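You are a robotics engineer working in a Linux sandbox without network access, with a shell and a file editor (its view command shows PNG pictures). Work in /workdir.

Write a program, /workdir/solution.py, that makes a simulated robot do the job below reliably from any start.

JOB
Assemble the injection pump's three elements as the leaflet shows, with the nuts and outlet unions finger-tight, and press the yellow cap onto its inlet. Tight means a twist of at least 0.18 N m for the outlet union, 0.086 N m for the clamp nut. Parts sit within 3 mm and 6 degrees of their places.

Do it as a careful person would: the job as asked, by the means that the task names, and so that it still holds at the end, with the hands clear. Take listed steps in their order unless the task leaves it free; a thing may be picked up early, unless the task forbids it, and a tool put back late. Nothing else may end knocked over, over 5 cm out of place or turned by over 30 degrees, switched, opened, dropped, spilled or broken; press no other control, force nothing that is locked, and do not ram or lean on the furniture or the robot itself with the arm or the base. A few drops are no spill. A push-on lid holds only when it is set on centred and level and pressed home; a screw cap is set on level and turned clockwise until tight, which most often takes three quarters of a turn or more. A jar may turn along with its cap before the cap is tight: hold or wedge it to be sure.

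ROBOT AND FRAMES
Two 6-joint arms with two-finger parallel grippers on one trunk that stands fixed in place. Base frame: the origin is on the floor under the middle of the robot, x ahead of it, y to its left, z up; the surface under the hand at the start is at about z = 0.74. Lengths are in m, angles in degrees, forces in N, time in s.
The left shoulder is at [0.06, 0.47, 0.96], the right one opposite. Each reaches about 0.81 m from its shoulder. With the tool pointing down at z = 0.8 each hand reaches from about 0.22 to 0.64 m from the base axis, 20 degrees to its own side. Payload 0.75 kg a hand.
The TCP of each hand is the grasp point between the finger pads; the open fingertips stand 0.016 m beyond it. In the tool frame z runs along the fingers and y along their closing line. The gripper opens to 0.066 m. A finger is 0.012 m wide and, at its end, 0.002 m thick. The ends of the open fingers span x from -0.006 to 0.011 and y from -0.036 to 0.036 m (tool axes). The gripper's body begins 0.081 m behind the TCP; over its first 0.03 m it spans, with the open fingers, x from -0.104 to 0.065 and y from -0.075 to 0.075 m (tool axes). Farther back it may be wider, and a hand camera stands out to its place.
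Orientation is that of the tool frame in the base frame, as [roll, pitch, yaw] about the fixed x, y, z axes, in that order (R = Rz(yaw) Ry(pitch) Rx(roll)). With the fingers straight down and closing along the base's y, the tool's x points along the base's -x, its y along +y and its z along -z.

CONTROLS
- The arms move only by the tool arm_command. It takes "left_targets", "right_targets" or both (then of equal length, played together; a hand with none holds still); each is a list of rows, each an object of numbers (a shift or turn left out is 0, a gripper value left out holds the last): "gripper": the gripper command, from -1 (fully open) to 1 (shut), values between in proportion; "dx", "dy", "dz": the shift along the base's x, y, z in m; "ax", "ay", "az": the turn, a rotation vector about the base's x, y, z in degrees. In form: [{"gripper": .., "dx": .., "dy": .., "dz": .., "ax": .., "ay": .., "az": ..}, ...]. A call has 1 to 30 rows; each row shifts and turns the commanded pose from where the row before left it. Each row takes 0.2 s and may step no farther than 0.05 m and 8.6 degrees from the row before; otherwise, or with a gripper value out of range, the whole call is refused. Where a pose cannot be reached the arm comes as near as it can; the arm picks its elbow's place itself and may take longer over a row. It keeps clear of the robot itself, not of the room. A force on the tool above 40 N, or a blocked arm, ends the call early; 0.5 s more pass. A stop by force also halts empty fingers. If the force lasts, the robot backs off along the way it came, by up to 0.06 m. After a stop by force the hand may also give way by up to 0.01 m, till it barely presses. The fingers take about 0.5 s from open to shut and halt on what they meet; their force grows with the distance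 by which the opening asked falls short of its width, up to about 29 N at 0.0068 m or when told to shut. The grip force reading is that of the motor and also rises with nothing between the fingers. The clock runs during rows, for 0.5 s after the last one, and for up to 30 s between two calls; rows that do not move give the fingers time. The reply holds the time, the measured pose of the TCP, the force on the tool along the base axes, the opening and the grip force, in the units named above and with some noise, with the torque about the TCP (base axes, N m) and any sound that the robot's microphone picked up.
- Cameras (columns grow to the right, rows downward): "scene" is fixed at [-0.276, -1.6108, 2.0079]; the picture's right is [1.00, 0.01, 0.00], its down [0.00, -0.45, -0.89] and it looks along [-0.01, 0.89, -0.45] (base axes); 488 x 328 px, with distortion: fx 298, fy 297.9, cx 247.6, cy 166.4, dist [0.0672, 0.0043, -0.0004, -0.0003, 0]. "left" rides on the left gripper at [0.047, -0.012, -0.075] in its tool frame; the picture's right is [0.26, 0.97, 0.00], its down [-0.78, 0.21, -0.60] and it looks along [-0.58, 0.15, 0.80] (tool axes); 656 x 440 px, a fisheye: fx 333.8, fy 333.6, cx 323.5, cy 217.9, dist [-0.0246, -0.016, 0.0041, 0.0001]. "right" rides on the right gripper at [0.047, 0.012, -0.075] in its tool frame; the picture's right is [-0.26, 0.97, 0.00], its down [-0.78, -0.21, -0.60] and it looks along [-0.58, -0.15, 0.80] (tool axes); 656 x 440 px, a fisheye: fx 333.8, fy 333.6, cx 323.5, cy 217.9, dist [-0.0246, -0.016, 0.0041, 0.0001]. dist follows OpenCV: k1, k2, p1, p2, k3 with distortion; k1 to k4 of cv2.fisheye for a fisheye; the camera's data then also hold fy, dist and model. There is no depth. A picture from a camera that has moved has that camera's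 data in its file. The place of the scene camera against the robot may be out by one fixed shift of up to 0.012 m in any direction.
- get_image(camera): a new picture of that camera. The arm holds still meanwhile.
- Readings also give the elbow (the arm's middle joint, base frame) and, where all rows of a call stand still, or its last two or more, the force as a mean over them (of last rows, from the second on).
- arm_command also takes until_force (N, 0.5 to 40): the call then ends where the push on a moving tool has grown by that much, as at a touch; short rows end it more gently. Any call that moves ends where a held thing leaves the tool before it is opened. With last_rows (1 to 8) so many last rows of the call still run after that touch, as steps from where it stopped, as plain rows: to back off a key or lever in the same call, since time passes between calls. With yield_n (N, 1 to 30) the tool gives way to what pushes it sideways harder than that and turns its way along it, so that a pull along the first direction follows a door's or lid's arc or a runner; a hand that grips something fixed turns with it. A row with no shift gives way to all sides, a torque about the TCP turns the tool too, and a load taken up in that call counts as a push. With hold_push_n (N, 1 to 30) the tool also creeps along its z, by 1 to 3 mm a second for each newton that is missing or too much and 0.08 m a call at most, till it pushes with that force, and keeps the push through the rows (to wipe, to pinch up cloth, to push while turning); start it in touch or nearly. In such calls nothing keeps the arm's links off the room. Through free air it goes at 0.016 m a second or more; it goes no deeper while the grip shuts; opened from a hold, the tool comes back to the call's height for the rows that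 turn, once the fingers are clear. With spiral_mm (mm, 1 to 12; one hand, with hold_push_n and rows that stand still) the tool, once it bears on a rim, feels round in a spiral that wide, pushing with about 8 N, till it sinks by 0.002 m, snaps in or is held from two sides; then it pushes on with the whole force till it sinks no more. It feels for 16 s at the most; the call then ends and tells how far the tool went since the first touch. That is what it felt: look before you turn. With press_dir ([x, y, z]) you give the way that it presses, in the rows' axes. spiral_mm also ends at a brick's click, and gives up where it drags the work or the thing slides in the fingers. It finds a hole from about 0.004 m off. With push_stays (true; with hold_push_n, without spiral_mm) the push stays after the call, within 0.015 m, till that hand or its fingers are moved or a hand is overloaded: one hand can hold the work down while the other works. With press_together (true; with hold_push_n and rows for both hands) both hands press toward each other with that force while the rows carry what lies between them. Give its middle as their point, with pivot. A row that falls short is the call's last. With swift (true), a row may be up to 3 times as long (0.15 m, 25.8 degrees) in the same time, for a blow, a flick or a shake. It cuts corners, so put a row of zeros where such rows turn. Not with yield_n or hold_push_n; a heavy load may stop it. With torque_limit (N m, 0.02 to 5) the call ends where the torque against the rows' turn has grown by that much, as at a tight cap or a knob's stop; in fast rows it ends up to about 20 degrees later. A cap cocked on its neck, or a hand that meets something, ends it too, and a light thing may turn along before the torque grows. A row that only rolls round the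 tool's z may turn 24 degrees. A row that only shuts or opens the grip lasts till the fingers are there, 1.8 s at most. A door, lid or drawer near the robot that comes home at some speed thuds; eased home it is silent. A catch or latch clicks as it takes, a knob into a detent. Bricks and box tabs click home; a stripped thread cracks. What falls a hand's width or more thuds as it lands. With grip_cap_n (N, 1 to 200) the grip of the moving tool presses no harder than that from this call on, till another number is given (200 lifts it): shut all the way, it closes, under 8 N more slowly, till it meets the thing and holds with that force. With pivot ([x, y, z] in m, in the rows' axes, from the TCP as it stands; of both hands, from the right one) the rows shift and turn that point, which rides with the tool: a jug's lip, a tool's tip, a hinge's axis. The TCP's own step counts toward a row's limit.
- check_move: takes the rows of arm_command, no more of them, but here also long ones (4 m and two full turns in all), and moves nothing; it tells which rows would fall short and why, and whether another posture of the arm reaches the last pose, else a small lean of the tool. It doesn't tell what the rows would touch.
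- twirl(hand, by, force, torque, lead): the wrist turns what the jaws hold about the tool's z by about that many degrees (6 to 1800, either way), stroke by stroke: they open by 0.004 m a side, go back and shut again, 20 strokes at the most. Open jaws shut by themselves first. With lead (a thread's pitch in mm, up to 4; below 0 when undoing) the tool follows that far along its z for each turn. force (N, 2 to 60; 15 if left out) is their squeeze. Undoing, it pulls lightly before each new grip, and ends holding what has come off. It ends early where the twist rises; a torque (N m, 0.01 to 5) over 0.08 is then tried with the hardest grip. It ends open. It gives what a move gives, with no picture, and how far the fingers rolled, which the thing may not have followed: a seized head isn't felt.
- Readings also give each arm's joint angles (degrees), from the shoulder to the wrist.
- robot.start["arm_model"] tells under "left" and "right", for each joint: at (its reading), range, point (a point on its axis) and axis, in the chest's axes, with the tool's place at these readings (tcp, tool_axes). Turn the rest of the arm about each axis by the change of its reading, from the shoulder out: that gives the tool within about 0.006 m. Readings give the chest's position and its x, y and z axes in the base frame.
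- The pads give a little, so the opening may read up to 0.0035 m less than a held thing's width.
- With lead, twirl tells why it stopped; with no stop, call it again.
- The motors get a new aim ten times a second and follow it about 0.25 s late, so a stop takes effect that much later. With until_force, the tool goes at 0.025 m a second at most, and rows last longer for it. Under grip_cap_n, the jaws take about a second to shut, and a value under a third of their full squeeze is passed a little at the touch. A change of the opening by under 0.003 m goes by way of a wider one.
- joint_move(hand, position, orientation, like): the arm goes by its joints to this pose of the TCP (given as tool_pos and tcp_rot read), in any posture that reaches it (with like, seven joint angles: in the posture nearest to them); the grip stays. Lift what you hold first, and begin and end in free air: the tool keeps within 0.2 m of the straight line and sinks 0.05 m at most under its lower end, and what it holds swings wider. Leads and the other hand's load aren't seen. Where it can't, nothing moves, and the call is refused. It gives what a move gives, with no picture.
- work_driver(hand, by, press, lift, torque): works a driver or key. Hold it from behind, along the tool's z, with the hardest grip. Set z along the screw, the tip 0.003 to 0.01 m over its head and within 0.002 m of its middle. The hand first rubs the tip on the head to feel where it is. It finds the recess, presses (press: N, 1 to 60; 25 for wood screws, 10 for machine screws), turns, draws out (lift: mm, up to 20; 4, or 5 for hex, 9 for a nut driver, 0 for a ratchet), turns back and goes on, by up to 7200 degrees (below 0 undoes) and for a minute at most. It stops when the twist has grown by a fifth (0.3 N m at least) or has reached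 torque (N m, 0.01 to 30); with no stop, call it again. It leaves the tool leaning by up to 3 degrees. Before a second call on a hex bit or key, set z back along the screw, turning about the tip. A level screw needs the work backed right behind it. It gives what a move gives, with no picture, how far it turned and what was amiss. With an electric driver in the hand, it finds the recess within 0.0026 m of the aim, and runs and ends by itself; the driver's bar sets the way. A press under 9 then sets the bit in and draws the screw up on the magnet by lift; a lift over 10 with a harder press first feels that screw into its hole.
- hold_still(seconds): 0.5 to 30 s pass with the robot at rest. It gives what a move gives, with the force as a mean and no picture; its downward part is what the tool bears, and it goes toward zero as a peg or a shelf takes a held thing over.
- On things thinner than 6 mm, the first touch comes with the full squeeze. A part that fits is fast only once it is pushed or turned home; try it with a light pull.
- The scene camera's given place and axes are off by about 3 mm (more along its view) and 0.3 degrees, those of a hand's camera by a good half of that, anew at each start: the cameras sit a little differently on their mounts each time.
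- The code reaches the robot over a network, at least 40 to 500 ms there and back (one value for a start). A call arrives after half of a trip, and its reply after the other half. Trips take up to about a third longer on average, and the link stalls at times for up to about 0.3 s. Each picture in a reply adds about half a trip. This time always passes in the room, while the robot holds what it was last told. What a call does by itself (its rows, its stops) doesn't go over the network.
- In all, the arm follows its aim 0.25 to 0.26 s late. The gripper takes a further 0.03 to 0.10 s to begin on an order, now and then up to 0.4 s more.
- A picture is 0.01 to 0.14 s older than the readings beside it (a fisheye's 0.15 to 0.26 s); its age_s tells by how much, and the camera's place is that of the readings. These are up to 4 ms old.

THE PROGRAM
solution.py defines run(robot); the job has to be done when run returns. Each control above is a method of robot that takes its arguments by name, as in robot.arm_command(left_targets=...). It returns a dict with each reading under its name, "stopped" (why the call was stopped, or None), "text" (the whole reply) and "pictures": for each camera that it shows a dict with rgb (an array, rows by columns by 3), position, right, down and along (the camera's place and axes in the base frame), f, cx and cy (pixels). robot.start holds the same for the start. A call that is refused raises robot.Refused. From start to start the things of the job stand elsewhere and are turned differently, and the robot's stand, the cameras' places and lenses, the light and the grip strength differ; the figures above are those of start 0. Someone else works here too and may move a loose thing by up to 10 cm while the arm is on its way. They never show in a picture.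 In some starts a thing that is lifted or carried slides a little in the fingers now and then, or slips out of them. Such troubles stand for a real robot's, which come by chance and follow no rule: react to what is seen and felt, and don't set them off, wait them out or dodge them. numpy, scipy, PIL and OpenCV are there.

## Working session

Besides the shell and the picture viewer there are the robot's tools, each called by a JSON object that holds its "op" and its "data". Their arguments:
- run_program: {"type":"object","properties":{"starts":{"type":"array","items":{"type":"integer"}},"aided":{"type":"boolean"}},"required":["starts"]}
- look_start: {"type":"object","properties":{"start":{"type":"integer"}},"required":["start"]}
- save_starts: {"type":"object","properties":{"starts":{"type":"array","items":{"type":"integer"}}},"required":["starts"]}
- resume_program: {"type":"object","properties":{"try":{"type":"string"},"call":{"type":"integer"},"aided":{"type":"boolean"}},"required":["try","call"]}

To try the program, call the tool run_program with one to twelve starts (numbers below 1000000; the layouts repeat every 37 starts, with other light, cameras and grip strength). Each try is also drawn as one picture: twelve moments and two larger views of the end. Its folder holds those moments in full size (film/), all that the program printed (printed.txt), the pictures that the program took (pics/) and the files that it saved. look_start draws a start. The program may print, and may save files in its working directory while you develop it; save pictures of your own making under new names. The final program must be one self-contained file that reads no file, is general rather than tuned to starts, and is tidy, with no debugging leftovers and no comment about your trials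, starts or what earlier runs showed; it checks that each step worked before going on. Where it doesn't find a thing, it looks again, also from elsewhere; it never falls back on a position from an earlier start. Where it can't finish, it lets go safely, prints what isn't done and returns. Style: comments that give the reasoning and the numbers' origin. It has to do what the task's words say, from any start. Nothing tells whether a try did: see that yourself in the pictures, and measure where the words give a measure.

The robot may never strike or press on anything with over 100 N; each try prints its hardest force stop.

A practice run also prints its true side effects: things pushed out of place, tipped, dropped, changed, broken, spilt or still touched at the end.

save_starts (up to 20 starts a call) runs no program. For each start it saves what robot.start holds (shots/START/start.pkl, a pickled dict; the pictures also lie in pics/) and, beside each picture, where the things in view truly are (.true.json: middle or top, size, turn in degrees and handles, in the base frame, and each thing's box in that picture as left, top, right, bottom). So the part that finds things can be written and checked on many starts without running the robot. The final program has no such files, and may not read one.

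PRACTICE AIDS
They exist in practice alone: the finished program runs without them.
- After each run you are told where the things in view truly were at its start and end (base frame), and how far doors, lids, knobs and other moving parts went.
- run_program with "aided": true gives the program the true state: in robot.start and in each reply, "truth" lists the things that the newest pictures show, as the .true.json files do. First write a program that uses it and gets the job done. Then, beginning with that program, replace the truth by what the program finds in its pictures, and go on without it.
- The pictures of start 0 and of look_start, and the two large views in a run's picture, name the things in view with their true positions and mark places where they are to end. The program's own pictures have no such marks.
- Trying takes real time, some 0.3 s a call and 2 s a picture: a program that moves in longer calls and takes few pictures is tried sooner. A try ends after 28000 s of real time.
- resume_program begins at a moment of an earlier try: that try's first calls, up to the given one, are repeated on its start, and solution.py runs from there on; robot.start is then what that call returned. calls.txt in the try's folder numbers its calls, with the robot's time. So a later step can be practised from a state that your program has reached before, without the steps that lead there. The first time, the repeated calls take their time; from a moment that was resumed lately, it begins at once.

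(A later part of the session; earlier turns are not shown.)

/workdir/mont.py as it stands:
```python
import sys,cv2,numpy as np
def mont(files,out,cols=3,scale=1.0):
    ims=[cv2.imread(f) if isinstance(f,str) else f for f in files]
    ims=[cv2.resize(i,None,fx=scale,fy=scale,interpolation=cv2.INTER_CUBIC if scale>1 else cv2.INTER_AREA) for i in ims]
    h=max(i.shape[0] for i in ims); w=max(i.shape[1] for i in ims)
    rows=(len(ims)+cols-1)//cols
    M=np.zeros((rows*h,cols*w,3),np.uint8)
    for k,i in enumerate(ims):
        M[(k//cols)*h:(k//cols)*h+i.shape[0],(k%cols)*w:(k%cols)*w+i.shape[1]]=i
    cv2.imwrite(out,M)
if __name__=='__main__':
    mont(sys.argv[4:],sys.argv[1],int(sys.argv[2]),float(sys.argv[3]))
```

```bash
cd /workdir; ls -R runs/003_start0 | head -100; cut -c1-900 runs/003_start0/printed.txt | head -60; cat runs/003_start0/calls.txt | cut -c1-200 | head -20
```

```text
runs/003_start0:
calls.txt
film
film.png
pics
printed.txt
solution.py

runs/003_start0/film:
00_0s.png
01_6s.png
02_11s.png
03_17s.png
04_23s.png
05_30s.png
06_30s.png
07_35s.png
08_42s.png
09_48s.png
10_52s.png
11_52s.png

runs/003_start0/pics:
000_left.json
000_left.png
000_right.json
000_right.png
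000_scene.json
000_scene.png
004_left.json
004_left.png
006_left.json
006_left.png
008_left.json
008_left.png
010_left.json
010_left.png
013_left.json
013_left.png
015_left.json
015_left.png
018_left.json
018_left.png
020_left.json
020_left.png
023_left.json
023_left.png
025_left.json
025_left.png
028_left.json
028_left.png
030_left.json
030_left.png
033_left.json
033_left.png
037_right.json
037_right.png
039_right.json
039_right.png
042_right.json
042_right.png
044_right.json
044_right.png
045_scene.json
045_scene.png
/workdir/runs/003_start0 ['.link', 'solution.py', 'printed.txt', 'pics'] ['Refused', '_answer', '_n', 'start']
go right [0.35, -0.35, 1.05] err [-1.   0.5  4.4] [ 0.3  0.6 -0.1] None [7.5, 3.5, 3.5] []
t: 3.1
left_tool_pos: [0.3735, 0.1862, 1.0184]
left_tcp_rot: [179.3, -0.7, 179.8]
left_wrist_force: [1.0, -0.2, 1.6]
left_mean force: [1.67, -1.71, 0.81]
left_torque: [0.15, 0.17, -0.01]
left_grip_width: 0.0658
left_gripper_force: 0.1
left_joint angles: [42.2, 13.3, 0.0, 80.5, 0.0, 87.1, 42.0]
left_elbow: [0.1561, 0.3859, 1.2381]
right_tool_pos: [0.349, -0.3495, 1.0544]
right_tcp_rot: [179.7, -0.6, 179.9]
right_wrist_force: [7.5, 3.5, 3.5]
right_mean force: [7.8, 3.53, 4.0]
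right_torque: [-0.15, 0.2, -0.01]
right_grip_width: 0.0658
right_gripper_force: 0.0
right_joint angles: [22.3, -8.5, 0.0, 100.6, 0.5, 88.3, 22.4]
right_elbow: [0.0748, -0.4655, 1.2657]
right joints allow a turn about the tool's z of: [150.0, -190.0]
chest position: [0.0, -0.0001, 0.9598]
chest axes: [[1.0, 0.0, 0.0], [0.0, 1.0, 0.0], [0.0, 0.0, 1.0]]
{'stopped': None, 't': 3.1, 'left_tool_pos': [0.3735, 0.1862, 1.0184], 'left_tcp_rot': [179.3, -0.7, 179.8], 'left_wrist_force': [1.0, -0.2, 1.6], 'left_mean force': [1.67, -1.71, 0.81], 'left_torque': [0.15, 0.17, -0.01], 'left_grip_width': 0.0658, 'left_gripper_force': 0.1, 'left_joint angles': [42.2, 13.3, 0.0, 80.5, 0.0, 87.1, 42.0], 'left_elbow': [0.1561, 0.3859, 1.2381], 'right_tool_pos': [0.349, -0.3495, 1.0544], 'right_tcp_rot': [179.7, -0.6, 179.9], 'right_wrist_force': [7.5, 3.5, 3.5], 'right_mean force': [7.8, 3.53, 4.0], 'right_torque': [-0.15, 0.2, -0.01], 'right_grip_width': 0.0658, 'right_gripper_force': 0.0, 'right_joint angles': [22.3, -8.5, 0.0, 100.6, 0.5, 88.3, 22.4], 'right_elbow': [0.0748, -0.4655, 1.2657], "right joints allow a turn about the tool's z of": [150.0, -190.0], 'chest position': [0.0, -0.0001, 0.9598], 'chest axes': [[1.0, 0.0, 0.0], [0.0, 1.0, 0.0], [0
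go left [0.55, 0.1, 1.02] err [ 0.8  1.  -3.2] [ 0.   0.6 -0.1] None [-12.4, 11.8, -5.1] []
taken
dict_keys(['stopped', 'text', 'taken', 'truth', 'pictures'])
go left [0.64, 0.14, 1.02] err [-41.8 -17.4  -1.3] [-0.2  0.2 -0.1] None [-5.3, 4.8, -0.2] []
go left [0.64, 0.05, 1.02] err [-42.5  71.2  -1.9] [-0.2  0.2 -0.2] None [-4.9, 4.3, -0.3] []
go left [0.64, -0.02, 1.02] err [-43.4 139.8  -2.5] [-0.2  0.2 -0.3] None [-4.5, 3.2, -0.9] []
go left [0.64, 0.14, 0.96] err [-49.2 140.1 -14.7] [-0.2  1.2  0. ] None [14.1, -5.6, 1.2] []
go left [0.64, 0.05, 0.96] err [-48.9 141.2  -1.2] [-0.6  0.3 -0.5] None [-14.2, 8.1, -3.5] []
go left [0.64, -0.02, 0.96] err [-49.5 146.5  -1.8] [-0.5  0.3 -0.6] None [-9.1, 7.0, -1.5] []
go left [0.55, 0.05, 0.96] err [-47.  146.2 -11. ] [ 0.3  0.5 -0.2] None [13.3, -8.7, 0.7] []
go left [0.55, 0.05, 0.96] err [-49.8 147.1   0.3] [-0.2 -5.5  0.3] None [-7.4, 3.7, -0.9] []
go left [0.45, 0.05, 0.92] err [-51.4 149.4  -5.1] [ 0.4 -4.8 -0.2] None [8.3, -6.8, -0.4] []
go left [0.45, 0.3, 0.86] err [-50.6 149.4   0.2] [-0.6 -5.1 -0.1] None [7.0, -0.6, -1.9] []
go left [0.6, 0.3, 0.86] err [-52.7 146.5   0.2] [-0.6 -5.3 -0.1] None [-10.5, 0.3, -0.2] []
go left [0.65, 0.3, 0.86] err [-49.4 146.2  -1.4] [-0.6 -5.2 -0. ] None [-19.5, 0.4, -1.9] []
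go left [0.4, 0.3, 1.0] err [-46.7 147.8   2.5] [-0.9 -5.5 -0.1] None [6.6, -0.4, 1.7] []
go right [0.45, -0.25, 0.86] err [-7.1 -5.1  4.2] [ 0.3  0.5 -0. ] None [-7.1, -4.6, 0.9] []
go right [0.6, -0.25, 0.86] err [-0.3 -2.2  3.7] [ 0.8 -0.4 -0.2] None [1.3, 0.9, 2.2] []
go right [0.45, -0.38, 0.86] err [-3.8  0.1 -5.1] [ 0.5  1.1 -0.1] None [9.9, 3.3, -2.4] []
go right [0.55, -0.05, 0.96] err [-26.8 -75.3 -41.2] [-0.8  1.9  0.1] None [8.2, 5.8, -3.7] []
1 3.1 s arm_command
2 5.7 s arm_command
3 6.0 s get_image
4 7.6 s arm_command
5 7.9 s get_image
6 9.1 s arm_command
7 9.5 s get_image
8 10.7 s arm_command
9 11.0 s get_image
10 13.7 s arm_command
11 14.1 s get_image
12 16.3 s arm_command
13 16.6 s get_image
14 18.2 s arm_command
15 18.6 s get_image
16 20.9 s arm_command
17 21.2 s get_image
18 23.2 s arm_command
19 23.5 s get_image
20 26.1 s arm_command
```

```bash
cd /workdir; python3 - <<'E'
import cv2
from mont import mont
P='runs/003_start0/pics/'
ims=[cv2.rotate(cv2.imread(P+f+'.png'),cv2.ROTATE_180) for f in ['004_left','006_left','013_left','018_left','020_left','023_left']]
mont(ims,'pics/m1.png',3,1)
ims=[cv2.rotate(cv2.imread(P+f+'.png'),cv2.ROTATE_180) for f in ['025_left','028_left','037_right','039_right','042_right','044_right']]
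mont(ims,'pics/m2.png',3,1)
E
```

```text
(no output)
```

View /workdir/pics/m1.png

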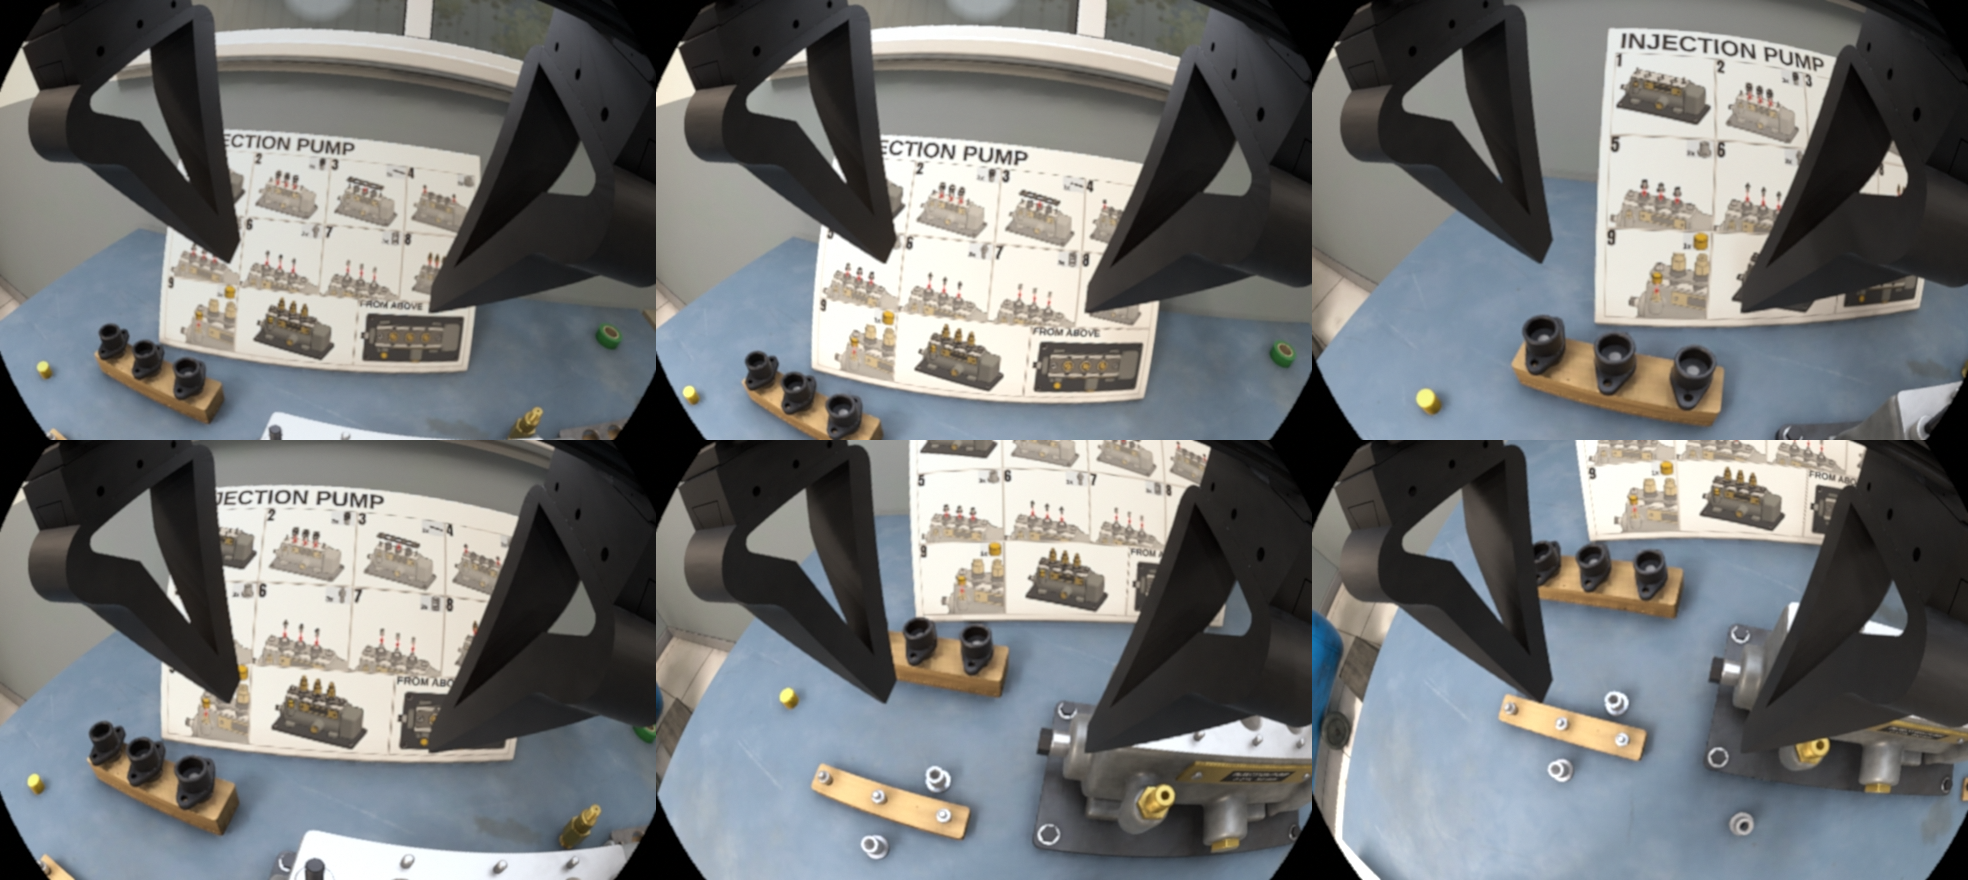

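View /workdir/pics/m2.png

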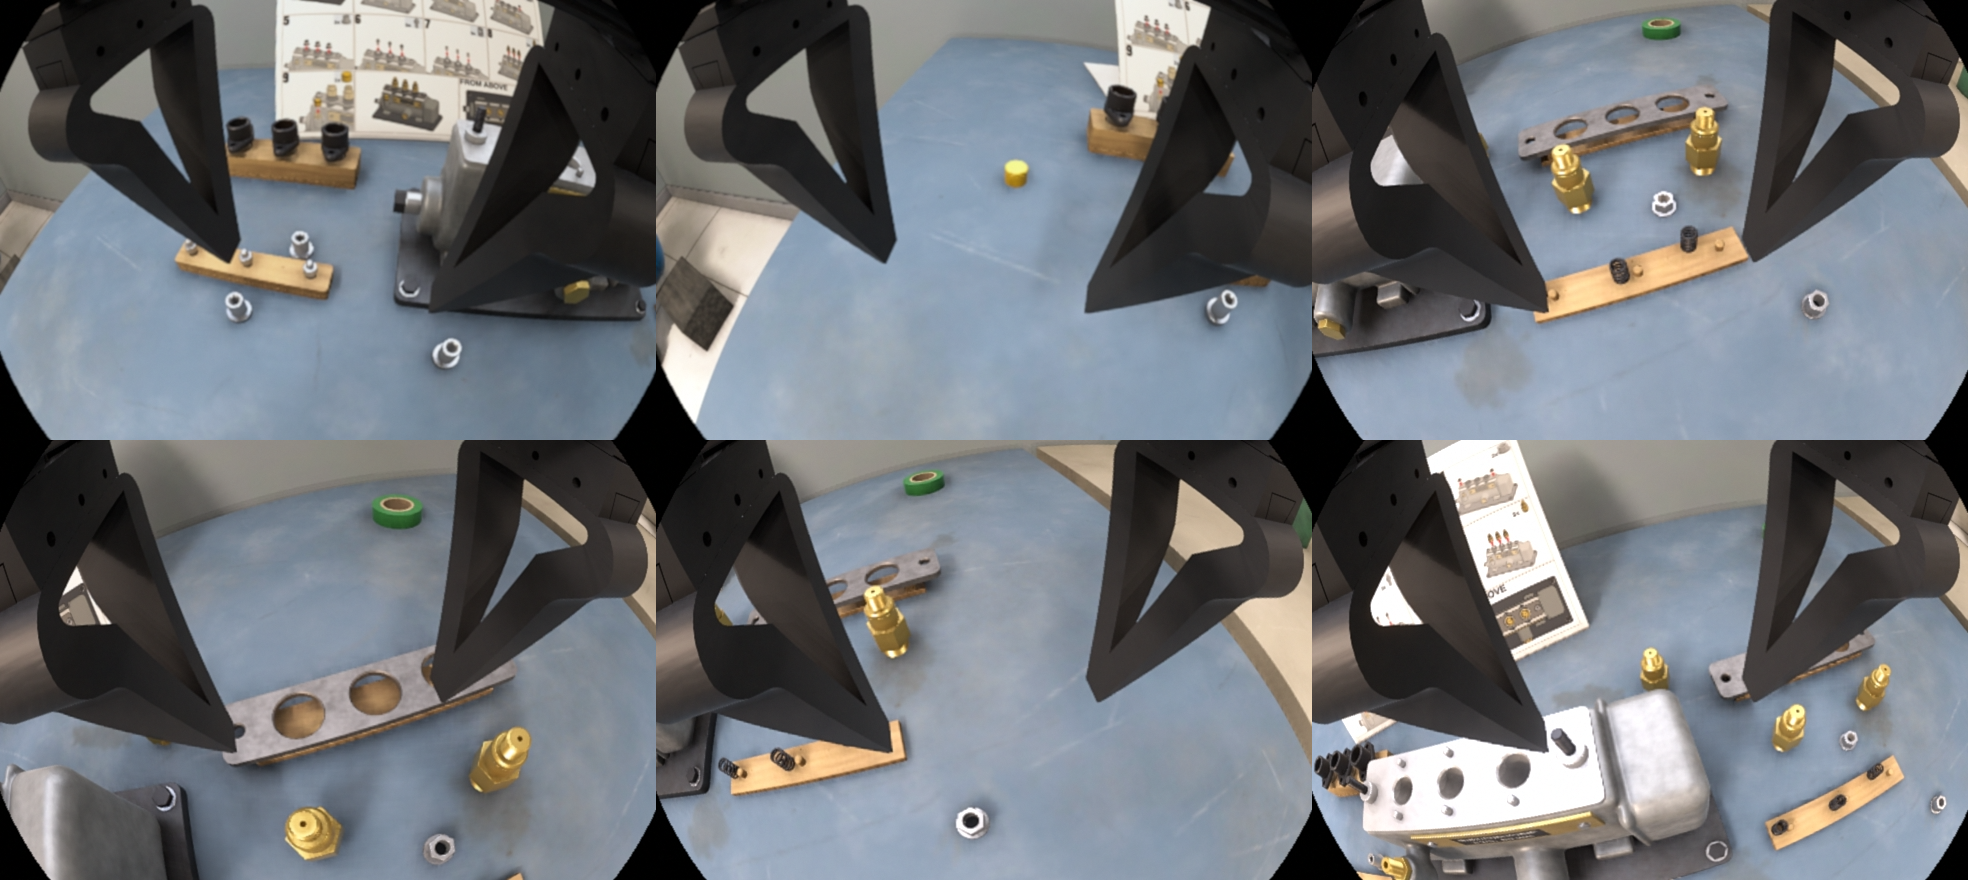

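View /workdir/runs/003_start0/film.png

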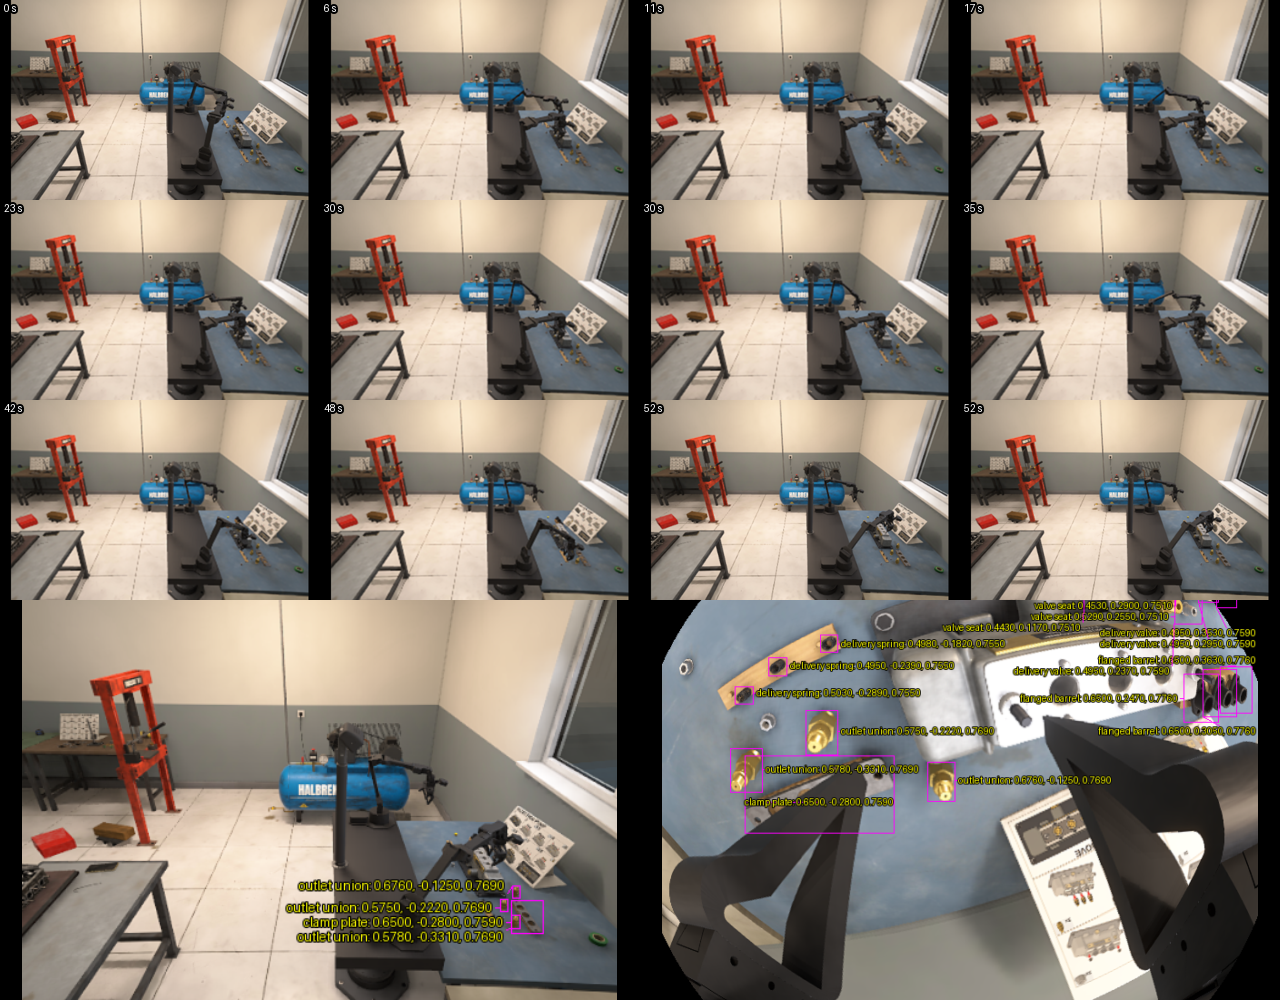

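```bash
cd /workdir; mkdir -p dev; cat > dev/kin.py <<'E'
import numpy as np
from scipy.spatial.transform import Rotation as Rot
SIDE={'left':-1.0,'right':1.0}
SH={'left':np.array([0.06,0.47,0.96]),'right':np.array([0.06,-0.47,0.96])}
TOOL=0.1997
def Rz(a):
    c,s=np.cos(a),np.sin(a); return np.array([[c,-s,0],[s,c,0],[0,0,1.]])
def Ry(a):
    c,s=np.cos(a),np.sin(a); return np.array([[c,0,s],[0,1.,0],[-s,0,c]])
def Rx(a):
    c,s=np.cos(a),np.sin(a); return np.array([[1.,0,0],[0,c,-s],[0,s,c]])
def fk(h,q,full=False):
    s=SIDE[h]
    R1=Rz(s*q[0]); R2=R1@Ry(q[1]); e=SH[h]+R2@[0.06,0,0.3]
    R3=R2@Ry(q[2]); w=e+R3@[0,0,0.3]
    R4=R3@Rz(s*q[3]); R5=R4@Ry(q[4]); R=R5@Rz(s*q[5])
    p=w+R[:,2]*TOOL
    if full:
        ax=np.array([[0,0,s],R1[:,1],R1[:,1],s*R3[:,2],R4[:,1],s*R[:,2]])
        pt=np.array([SH[h],SH[h],e,w,w,w])
        return p,R,ax,pt
    return p,R
def jac(h,q):
    p,R,ax,pt=fk(h,q,True)
    return np.vstack([np.cross(ax,p-pt).T,ax.T])
L1=np.hypot(0.06,0.3); A1=np.arctan2(0.06,0.3); L2=0.3
def ik(h,p,R,near=None,flip=None):
    s=SIDE[h]
    w=np.asarray(p)-R[:,2]*TOOL-SH[h]
    q0=s*np.arctan2(w[1],w[0]); r=np.hypot(w[0],w[1]); d=np.hypot(r,w[2])
    c=(d*d-L1*L1-L2*L2)/(2*L1*L2)
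    if abs(c)>1: return None
    b=np.arccos(c)
    q1=np.arctan2(r,w[2])-np.arctan2(L2*np.sin(b),L1+L2*np.cos(b))-A1
    q2=b+A1
    M=(Rz(s*q0)@Ry(q1+q2)).T@R
    sols=[]
    for sg in (1,-1):
        q4=sg*np.arccos(np.clip(M[2,2],-1,1))
        q3=np.arctan2(sg*M[1,2],sg*M[0,2]); q5=np.arctan2(sg*M[2,1],-sg*M[2,0])
        sols.append(np.array([q0,q1,q2,s*q3,q4,s*q5]))
    if near is None: return sols[0]
    return min(sols,key=lambda q:np.abs(q-near).sum())
def lean(az,a,roll=0):
    """tool leaning by a deg from straight down toward azimuth az; roll 0: camera underneath"""
    return Rz(np.radians(az))@Ry(np.radians(180-a))@Rz(np.radians(roll))
def radial(h,p):
    return np.degrees(np.arctan2(p[1]-SH[h][1],p[0]-SH[h][0]))
def pose(r,h):
    return np.array(r[h+'_tool_pos']), Rot.from_euler('xyz',r[h+'_tcp_rot'],degrees=True).as_matrix()
def joints(r,h):
    return np.radians(np.array(r[h+'_joint angles'])[[0,1,3,4,5,6]])
def rv(R): return Rot.from_matrix(R).as_rotvec()
def ex(v): return Rot.from_rotvec(v).as_matrix()
E
cat > dev/bot.py <<'E'
import numpy as np, pickle, time
from kin import *
class Bot:
    def __init__(s,robot):
        s.robot=robot; s.r=robot.start; s.log=[('start',{}, robot.start)]
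        s.cmd={h:pose(robot.start,h) for h in SIDE}
        s.t0=time.time()
    def call(s,name,**k):
        r=getattr(s.robot,name)(**k)
        s.log.append((name,dict(k,cmd=dict(s.cmd),wall=time.time()-s.t0),r))
        if 'left_tool_pos' in r: s.r=r
        return r
    def rows(s,h,p,R,step=0.03,ang=6,n=None):
        p0,R0=s.cmd[h]
        d=np.array(p)-p0; v=np.degrees(rv(R@R0.T))
        n=n or int(max(1,np.ceil(np.linalg.norm(d)/step),np.ceil(np.linalg.norm(v)/ang)))
        s.cmd[h]=(np.array(p,float),R)
        return [dict(dx=d[0]/n,dy=d[1]/n,dz=d[2]/n,ax=v[0]/n,ay=v[1]/n,az=v[2]/n) for i in range(n)]
    def go(s,h,p,R,g=None,step=0.03,ang=6,still=0,quiet=False,**k):
        q=ik(h,p,R,joints(s.r,h))
        if q is None or q[2]<np.radians(20):
            print('unreachable',h,p); return None
        rows=s.rows(h,p,R,step,ang)+[{'dx':0}]*still
        if g is not None: rows[0]=dict(rows[0],gripper=g)
        for i in range(0,len(rows),30):
            r=s.call('arm_command',**{h+'_targets':rows[i:i+30]},**k)
        p1,R1=pose(r,h)
        if not quiet: print('go',h,np.round(p,4),'err',np.round((p1-p)*1000,1),np.round(np.degrees(rv(R1@R.T)),1),'dq',np.round(np.degrees(ik(h,p1,R1,q)-q),2),r['stopped'],r[h+'_wrist_force'])
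        return r
    def grip(s,h,g,**k):
        return s.call('arm_command',**{h+'_targets':[{'gripper':g}]},**k)
    def pic(s,cam):
        r=s.call('get_image',camera=cam); s.log[-1][1]['state']=s.r
        return r['pictures'][cam]
    def save(s):
        pickle.dump(s.log,open('log.pkl','wb'))
E
cat > solution.py <<'E'
import sys; sys.path.insert(0,'/workdir/dev')
from bot import *
def run(robot):
    b=Bot(robot)
    try:
        b.go('right',[0.35,-0.35,1.05],lean(0,0))
        L='left'
        b.go(L,[0.5,0.15,1.05],lean(-30,35))
        for p,az,a in [([0.66,0.12,1.06],-20,55),([0.70,0.12,1.02],-20,60),([0.70,0.10,0.98],-30,55),([0.68,0.05,1.0],-35,65),([0.60,0.1,1.0],-30,35),([0.58,0.1,0.96],-35,25),([0.56,0.08,0.95],-35,20),([0.52,0.04,0.95],-40,20),([0.48,0.04,0.92],-40,10),([0.48,0.12,0.92],0,10),([0.5,0.2,0.92],-60,10)]:
            if b.go(L,p,lean(az,a),still=2): b.pic(L)
        b.go(L,[0.4,0.25,1.0],lean(-45,20))
        b.go(L,[0.38,0.10,1.0],lean(-90,0),still=2)
        b.go('right',[0.38,-0.12,1.12],lean(90,60),still=2); b.pic('right'); b.pic('left')
        b.go(L,[0.38,0.10,1.0],lean(0,0),still=2); b.pic('right')
        b.grip(L,1); b.pic('right'); b.pic('left')
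        b.go(L,[0.38,0.10,1.0],lean(-180,0),still=2); b.pic('right')
        b.grip(L,-1)
        b.go(L,[0.38,0.10,1.0],lean(-45,0),still=2); b.pic('right')
        b.go(L,[0.35,0.35,1.05],lean(-20,0))
        R='right'
        b.go(R,[0.5,-0.12,1.05],lean(35,35))
        for p,az,a in [([0.66,-0.05,1.06],30,60),([0.70,-0.05,1.0],30,60),([0.68,-0.03,0.97],30,55),([0.58,-0.05,0.97],35,35),([0.55,-0.02,0.95],40,30),([0.50,-0.04,0.93],40,15)]:
            if b.go(R,p,lean(az,a),still=2): b.pic(R)
    finally:
        b.save(); print('wall',time.time()-b.t0)
E
python3 - <<'E'
import sys; sys.path.insert(0,'/workdir/dev')
from kin import *
import pickle
for s in range(3):
    st=pickle.load(open(f'/workdir/shots/{s}/start.pkl','rb'))
    for h in SIDE:
        q=np.radians(np.array(st['arm_model'][h]['at'])[[0,1,3,4,5,6]])
        p,R=fk(h,q); p1,R1=pose(st,h)
        c=st['pictures'][h]; Rc=np.array([c['right'],c['down'],c['along']]).T
        print(np.round((p-p1)*1000,2),np.round(np.degrees(rv(R@R1.T)),2),np.round(np.degrees(ik(h,p1,R1)-q),2), np.round(R.T@(c['position']-p),4), np.round(R.T@Rc,4).T.tolist(), c['f'],c['cx'],c['cy'],c['dist'])
E
```

```text
[ 0.25 -0.35  0.15] [-0.02  0.02 -0.01] [-0.   -0.08  0.14 -0.02 -0.06  0.01] [ 0.0468 -0.0114 -0.0753] [[0.2575, 0.9662, 0.0011], [-0.7746, 0.2071, -0.5975], [-0.5777, 0.153, 0.8019]] 333.8 323.5 217.9 [-0.0246 -0.016   0.0041  0.0001]
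[-0.09  0.34 -0.14] [0.   0.04 0.04] [-0.01 -0.07  0.08 -0.04 -0.03  0.02] [ 0.0466  0.0119 -0.075 ] [[-0.2561, 0.9667, 0.0004], [-0.7748, -0.2049, -0.598], [-0.5779, -0.1535, 0.8015]] 333.8 323.5 217.9 [-0.0246 -0.016   0.0041  0.0001]
[ 0.21 -0.01  0.16] [-0.01  0.03 -0.07] [ 0.03 -0.05  0.1  -0.02 -0.07  0.1 ] [ 0.0471 -0.0115 -0.0753] [[0.258, 0.9661, -0.0002], [-0.7747, 0.2068, -0.5974], [-0.5772, 0.1544, 0.8018]] 333.8 323.5 217.9 [-0.0246 -0.016   0.0041  0.0001]
[ 0.16  0.59 -0.27] [-0.02  0.08  0.01] [ 0.01 -0.19  0.25 -0.06 -0.11  0.01] [ 0.0469  0.012  -0.0753] [[-0.2556, 0.9668, -0.0005], [-0.7752, -0.2052, -0.5974], [-0.5776, -0.1523, 0.8019]] 333.8 323.5 217.9 [-0.0246 -0.016   0.0041  0.0001]
[ 0.12  0.49 -0.12] [-0.04  0.09 -0.09] [ 0.02 -0.15  0.16  0.04 -0.1   0.1 ] [ 0.0475 -0.0138 -0.0751] [[0.2572, 0.9664, 0.0009], [-0.7753, 0.2068, -0.5967], [-0.5769, 0.1528, 0.8025]] 333.8 323.5 217.9 [-0.0246 -0.016   0.0041  0.0001]
[ 0.32  0.46 -0.19] [0.03 0.05 0.01] [ 0.04 -0.12  0.14 -0.06 -0.02  0.03] [ 0.0481  0.0122 -0.075 ] [[-0.2563, 0.9666, 0.0005], [-0.7754, -0.2052, -0.5972], [-0.5771, -0.1534, 0.8022]] 333.8 323.5 217.9 [-0.0246 -0.016   0.0041  0.0001]
```

{"op": "run_program", "data": {"starts": [0], "aided": true}}

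```text
start 0: the program ran to its end; ended at 83 s after 50 calls; force stops 0; side effects: none; picture: runs/004_start0/film.png
truly, at the start (base frame, m): flanged barrel middle [0.65, 0.363, 0.776], turned -90.0 degrees; valve seat middle [0.453, 0.29, 0.751], turned -72.0 degrees; delivery valve middle [0.495, 0.353, 0.759], turned -90.0 degrees; delivery spring middle [0.498, -0.182, 0.755], turned -103.0 degrees; flanged barrel middle [0.65, 0.305, 0.776], turned -90.0 degrees; valve seat middle [0.529, 0.255, 0.751], turned -97.0 degrees; delivery valve middle [0.495, 0.295, 0.759], turned -90.0 degrees; delivery spring middle [0.495, -0.239, 0.755], turned -89.0 degrees; flanged barrel middle [0.65, 0.247, 0.776], turned -90.0 degrees; valve seat middle [0.443, 0.117, 0.751], turned -79.0 degrees; delivery valve middle [0.495, 0.237, 0.759], turned -90.0 degrees; delivery spring middle [0.503, -0.289, 0.755], turned -84.0 degrees; clamp plate middle [0.65, -0.28, 0.759], turned -90.0 degrees; outlet union middle [0.676, -0.125, 0.769], turned -80.0 degrees; outlet union middle [0.575, -0.222, 0.769], turned -90.0 degrees; outlet union middle [0.578, -0.331, 0.769], turned -101.0 degrees
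truly, at the end (base frame, m): valve seat middle [0.453, 0.29, 0.751], turned -72.0 degrees; delivery valve middle [0.495, 0.353, 0.759], turned -90.0 degrees; delivery spring middle [0.498, -0.182, 0.755], turned -103.0 degrees; valve seat middle [0.529, 0.255, 0.751], turned -97.0 degrees; delivery valve middle [0.495, 0.295, 0.759], turned -90.0 degrees; delivery spring middle [0.495, -0.239, 0.755], turned -89.0 degrees; flanged barrel middle [0.65, 0.247, 0.776], turned -90.0 degrees; valve seat middle [0.443, 0.117, 0.751], turned -79.0 degrees; delivery valve middle [0.495, 0.237, 0.759], turned -90.0 degrees; delivery spring middle [0.503, -0.289, 0.755], turned -84.0 degrees; clamp plate middle [0.65, -0.28, 0.759], turned -90.0 degrees; outlet union middle [0.676, -0.125, 0.769], turned -80.0 degrees; outlet union middle [0.575, -0.222, 0.769], turned -90.0 degrees; outlet union middle [0.578, -0.331, 0.769], turned -101.0 degrees; clamp nut middle [0.546, -0.285, 0.746], turned -73.0 degrees; clamp nut middle [0.431, -0.354, 0.746], turned -76.0 degrees
. ] err [  0.6   2.3 -23.7] [ 0.6  2.2 -0.2] dq [-0.51  1.53  0.94  1.21 -0.37 -0.78] None [0.9, -0.8, -4.6]
go left [0.58 0.1  0.96] err [-1.   3.4 -2. ] [-0.2  0.7 -0.3] dq [-0.45 -0.43  1.04  0.86 -0.11 -0.74] None [-5.6, 5.0, -0.3]
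go left [0.56 0.08 0.95] err [-3.6  1.6 -0.7] [-0.3  0.7 -0.4] dq [-0.18 -1.19  2.29  0.87 -0.75 -0.57] None [-14.5, 11.2, -4.6]
go left [0.52 0.04 0.95] err [-2.  -1.1 -8.1] [ 0.   1.  -0.4] dq [-0.07  0.55  0.34  0.87 -0.13 -0.48] None [-1.4, 1.5, -1.8]
go left [0.48 0.04 0.92] err [-2.3  1.6 -1.5] [-0.3  0.7 -0.1] dq [-0.21 -0.64  1.45  0.78 -0.49 -0.31] None [-11.4, 11.7, -2.0]
go left [0.48 0.12 0.92] err [ -1.7   1.1 -12.7] [ 0.6  1.1 -0.3] dq [-0.09  1.    0.59  0.34 -0.42 -0.41] None [12.5, -10.8, 0.3]
go left [0.5  0.2  0.92] err [ -0.5  -0.5 -10. ] [-0.2  1.9  0. ] dq [-0.34  1.55 -0.71  1.14  0.76 -0.56] None [11.9, -6.8, -2.3]
go left [0.4  0.25 1.  ] err [ 4.3 -0.6 -2.3] [-0.2  1.2 -0.6] dq [-0.83  1.4  -1.35  1.39  1.07 -1.73] None [7.0, -4.1, 1.8]
go left [0.38 0.1  1.  ] err [-0.8 -0.2 -0.7] [0.1 1.7 0.3] dq [-0.41  0.9  -1.33  1.22  1.61 -0.09] None [-9.1, 10.2, -4.2]
go right [ 0.38 -0.12  1.12] err [ 0.9 -1.8 -1.5] [-0.4  1.4  0.3] dq [-0.48  0.61 -0.68 -0.21  1.46  0.93] None [-7.0, -2.8, -3.5]
go left [0.38 0.1  1.  ] err [ 1.8  0.4 -8. ] [0.7 0.5 0.1] dq [-0.16  0.94 -0.   -0.08 -0.08 -0.06] None [10.5, -11.6, 1.9]
go left [0.38 0.1  1.  ] err [0.5 0.9 0.6] [1.6 1.6 0.6] dq [-0.19  1.83 -3.08  0.18  3.51  0.4 ] None [-7.0, 8.6, -3.0]
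go left [0.38 0.1  1.  ] err [ 1.7 -1.2 -8. ] [0.4 1.4 0.1] dq [-0.38  1.54 -0.99  0.79  0.7  -0.27] None [9.9, -10.1, 0.9]
go left [0.35 0.35 1.05] err [3.2 0.1 2.2] [-0.7  0.4 -0.1] dq [-0.74  0.57 -1.02  0.8   0.52 -0.88] None [8.4, -3.4, 2.2]
go right [ 0.5  -0.12  1.05] err [-3.2 -3.5 -3. ] [0.7 1.  0.7] dq [-0.7  -0.77  1.58  2.22 -0.54 -1.83] None [-8.5, -6.6, -3.8]
go right [ 0.66 -0.05  1.06] err [-1.7  4.7 -1.8] [0.1 0.2 1.1] dq [ 0.1   0.5  -0.65  1.63  0.08 -1.63] None [1.8, 1.0, 4.5]
unreachable right [0.7, -0.05, 1.0]
unreachable right [0.68, -0.03, 0.97]
go right [ 0.58 -0.05  0.97] err [  1.3   2.2 -12.5] [-0.   1.2  0.6] dq [-0.24  1.73 -1.2   1.29  0.38 -0.97] None [12.7, 9.3, 0.3]
go right [ 0.55 -0.02  0.95] err [-2.9  2.1 -2.7] [0.3 1.  0.5] dq [-0.01  0.36 -0.36  1.17  0.54 -0.54] None [-10.6, -8.6, -1.9]
go right [ 0.5  -0.04  0.93] err [ 0.1 -0.2 -7.4] [0.2 1.1 0.3] dq [-0.37  0.74 -0.09  1.1  -0.03 -0.69] None [8.8, 8.9, 0.7]
wall 90.39767408370972
```

```bash
cd /workdir; cat > dev/view.py <<'E'
import sys,cv2,numpy as np,pickle,glob
sys.path.insert(0,'/workdir')
from mont import mont
def pics(run):
    log=pickle.load(open(glob.glob(f'/workdir/runs/{run}*/log.pkl')[0],'rb'))
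    out=[]
    for n,k,r in log:
        if n=='get_image':
            out.append((k['camera'],r['pictures'][k['camera']],k.get('state'),r.get('truth')))
    return out
def bgr(p,rot=True):
    im=np.ascontiguousarray(p['rgb'][:,:,::-1])
    return cv2.rotate(im,cv2.ROTATE_180) if rot else im
if __name__=='__main__':
    P=pics(sys.argv[1]); idx=eval(sys.argv[2]); cols=int(sys.argv[3]); sc=float(sys.argv[4])
    ims=[]
    for i in idx:
        if i>=len(P): continue
        im=bgr(P[i][1])
        if len(sys.argv)>5:
            x0,y0,x1,y1=eval(sys.argv[5]); im=im[y0:y1,x0:x1].copy()
        im=cv2.resize(im,None,fx=sc,fy=sc,interpolation=cv2.INTER_CUBIC)
        cv2.putText(im,str(i),(3,18),0,0.7,(0,255,255),2); ims.append(im)
    print(len(P)); mont(ims,'/workdir/pics/m1.png',cols,1)
E
python3 dev/view.py 004 "range(0,12)" 3 1; head -5 runs/004*/printed.txt;  cp pics/m1.png pics/m2.png; python3 dev/view.py 004 "range(12,24)" 3 1
```

```text
22
go right [ 0.35 -0.35  1.05] err [-0.8  0.7  3.7] [ 0.1  0.6 -0.2] dq [-0.03  0.22 -0.93  0.32  1.23  0.16] None [7.8, 3.3, 3.4]
go left [0.5  0.15 1.05] err [ 0.6 -0.9  3.9] [-0.4  0.2 -0.3] dq [-0.23  0.1  -0.89  0.98  0.67 -0.86] None [1.0, -0.9, 3.7]
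go left [0.66 0.12 1.06] err [-0.6 -0.5 -6.7] [ 0.3  1.2 -0.8] dq [-0.27  0.42 -0.13  1.97  0.5  -1.94] None [-13.7, 8.4, -2.6]
go left [0.7  0.12 1.02] err [ 0.6  3.6 -8.4] [ 0.3  1.1 -0.5] dq [-0.55  0.12  0.75  1.99 -0.14 -1.99] None [-12.6, 7.9, -1.1]
go left [0.7  0.1  0.98] err [ 0.3  0.9 -7.7] [-0.   0.9 -0.6] dq [-0.34  0.63 -0.17  1.71  0.35 -1.53] None [-18.0, 9.1, -1.8]
22
```

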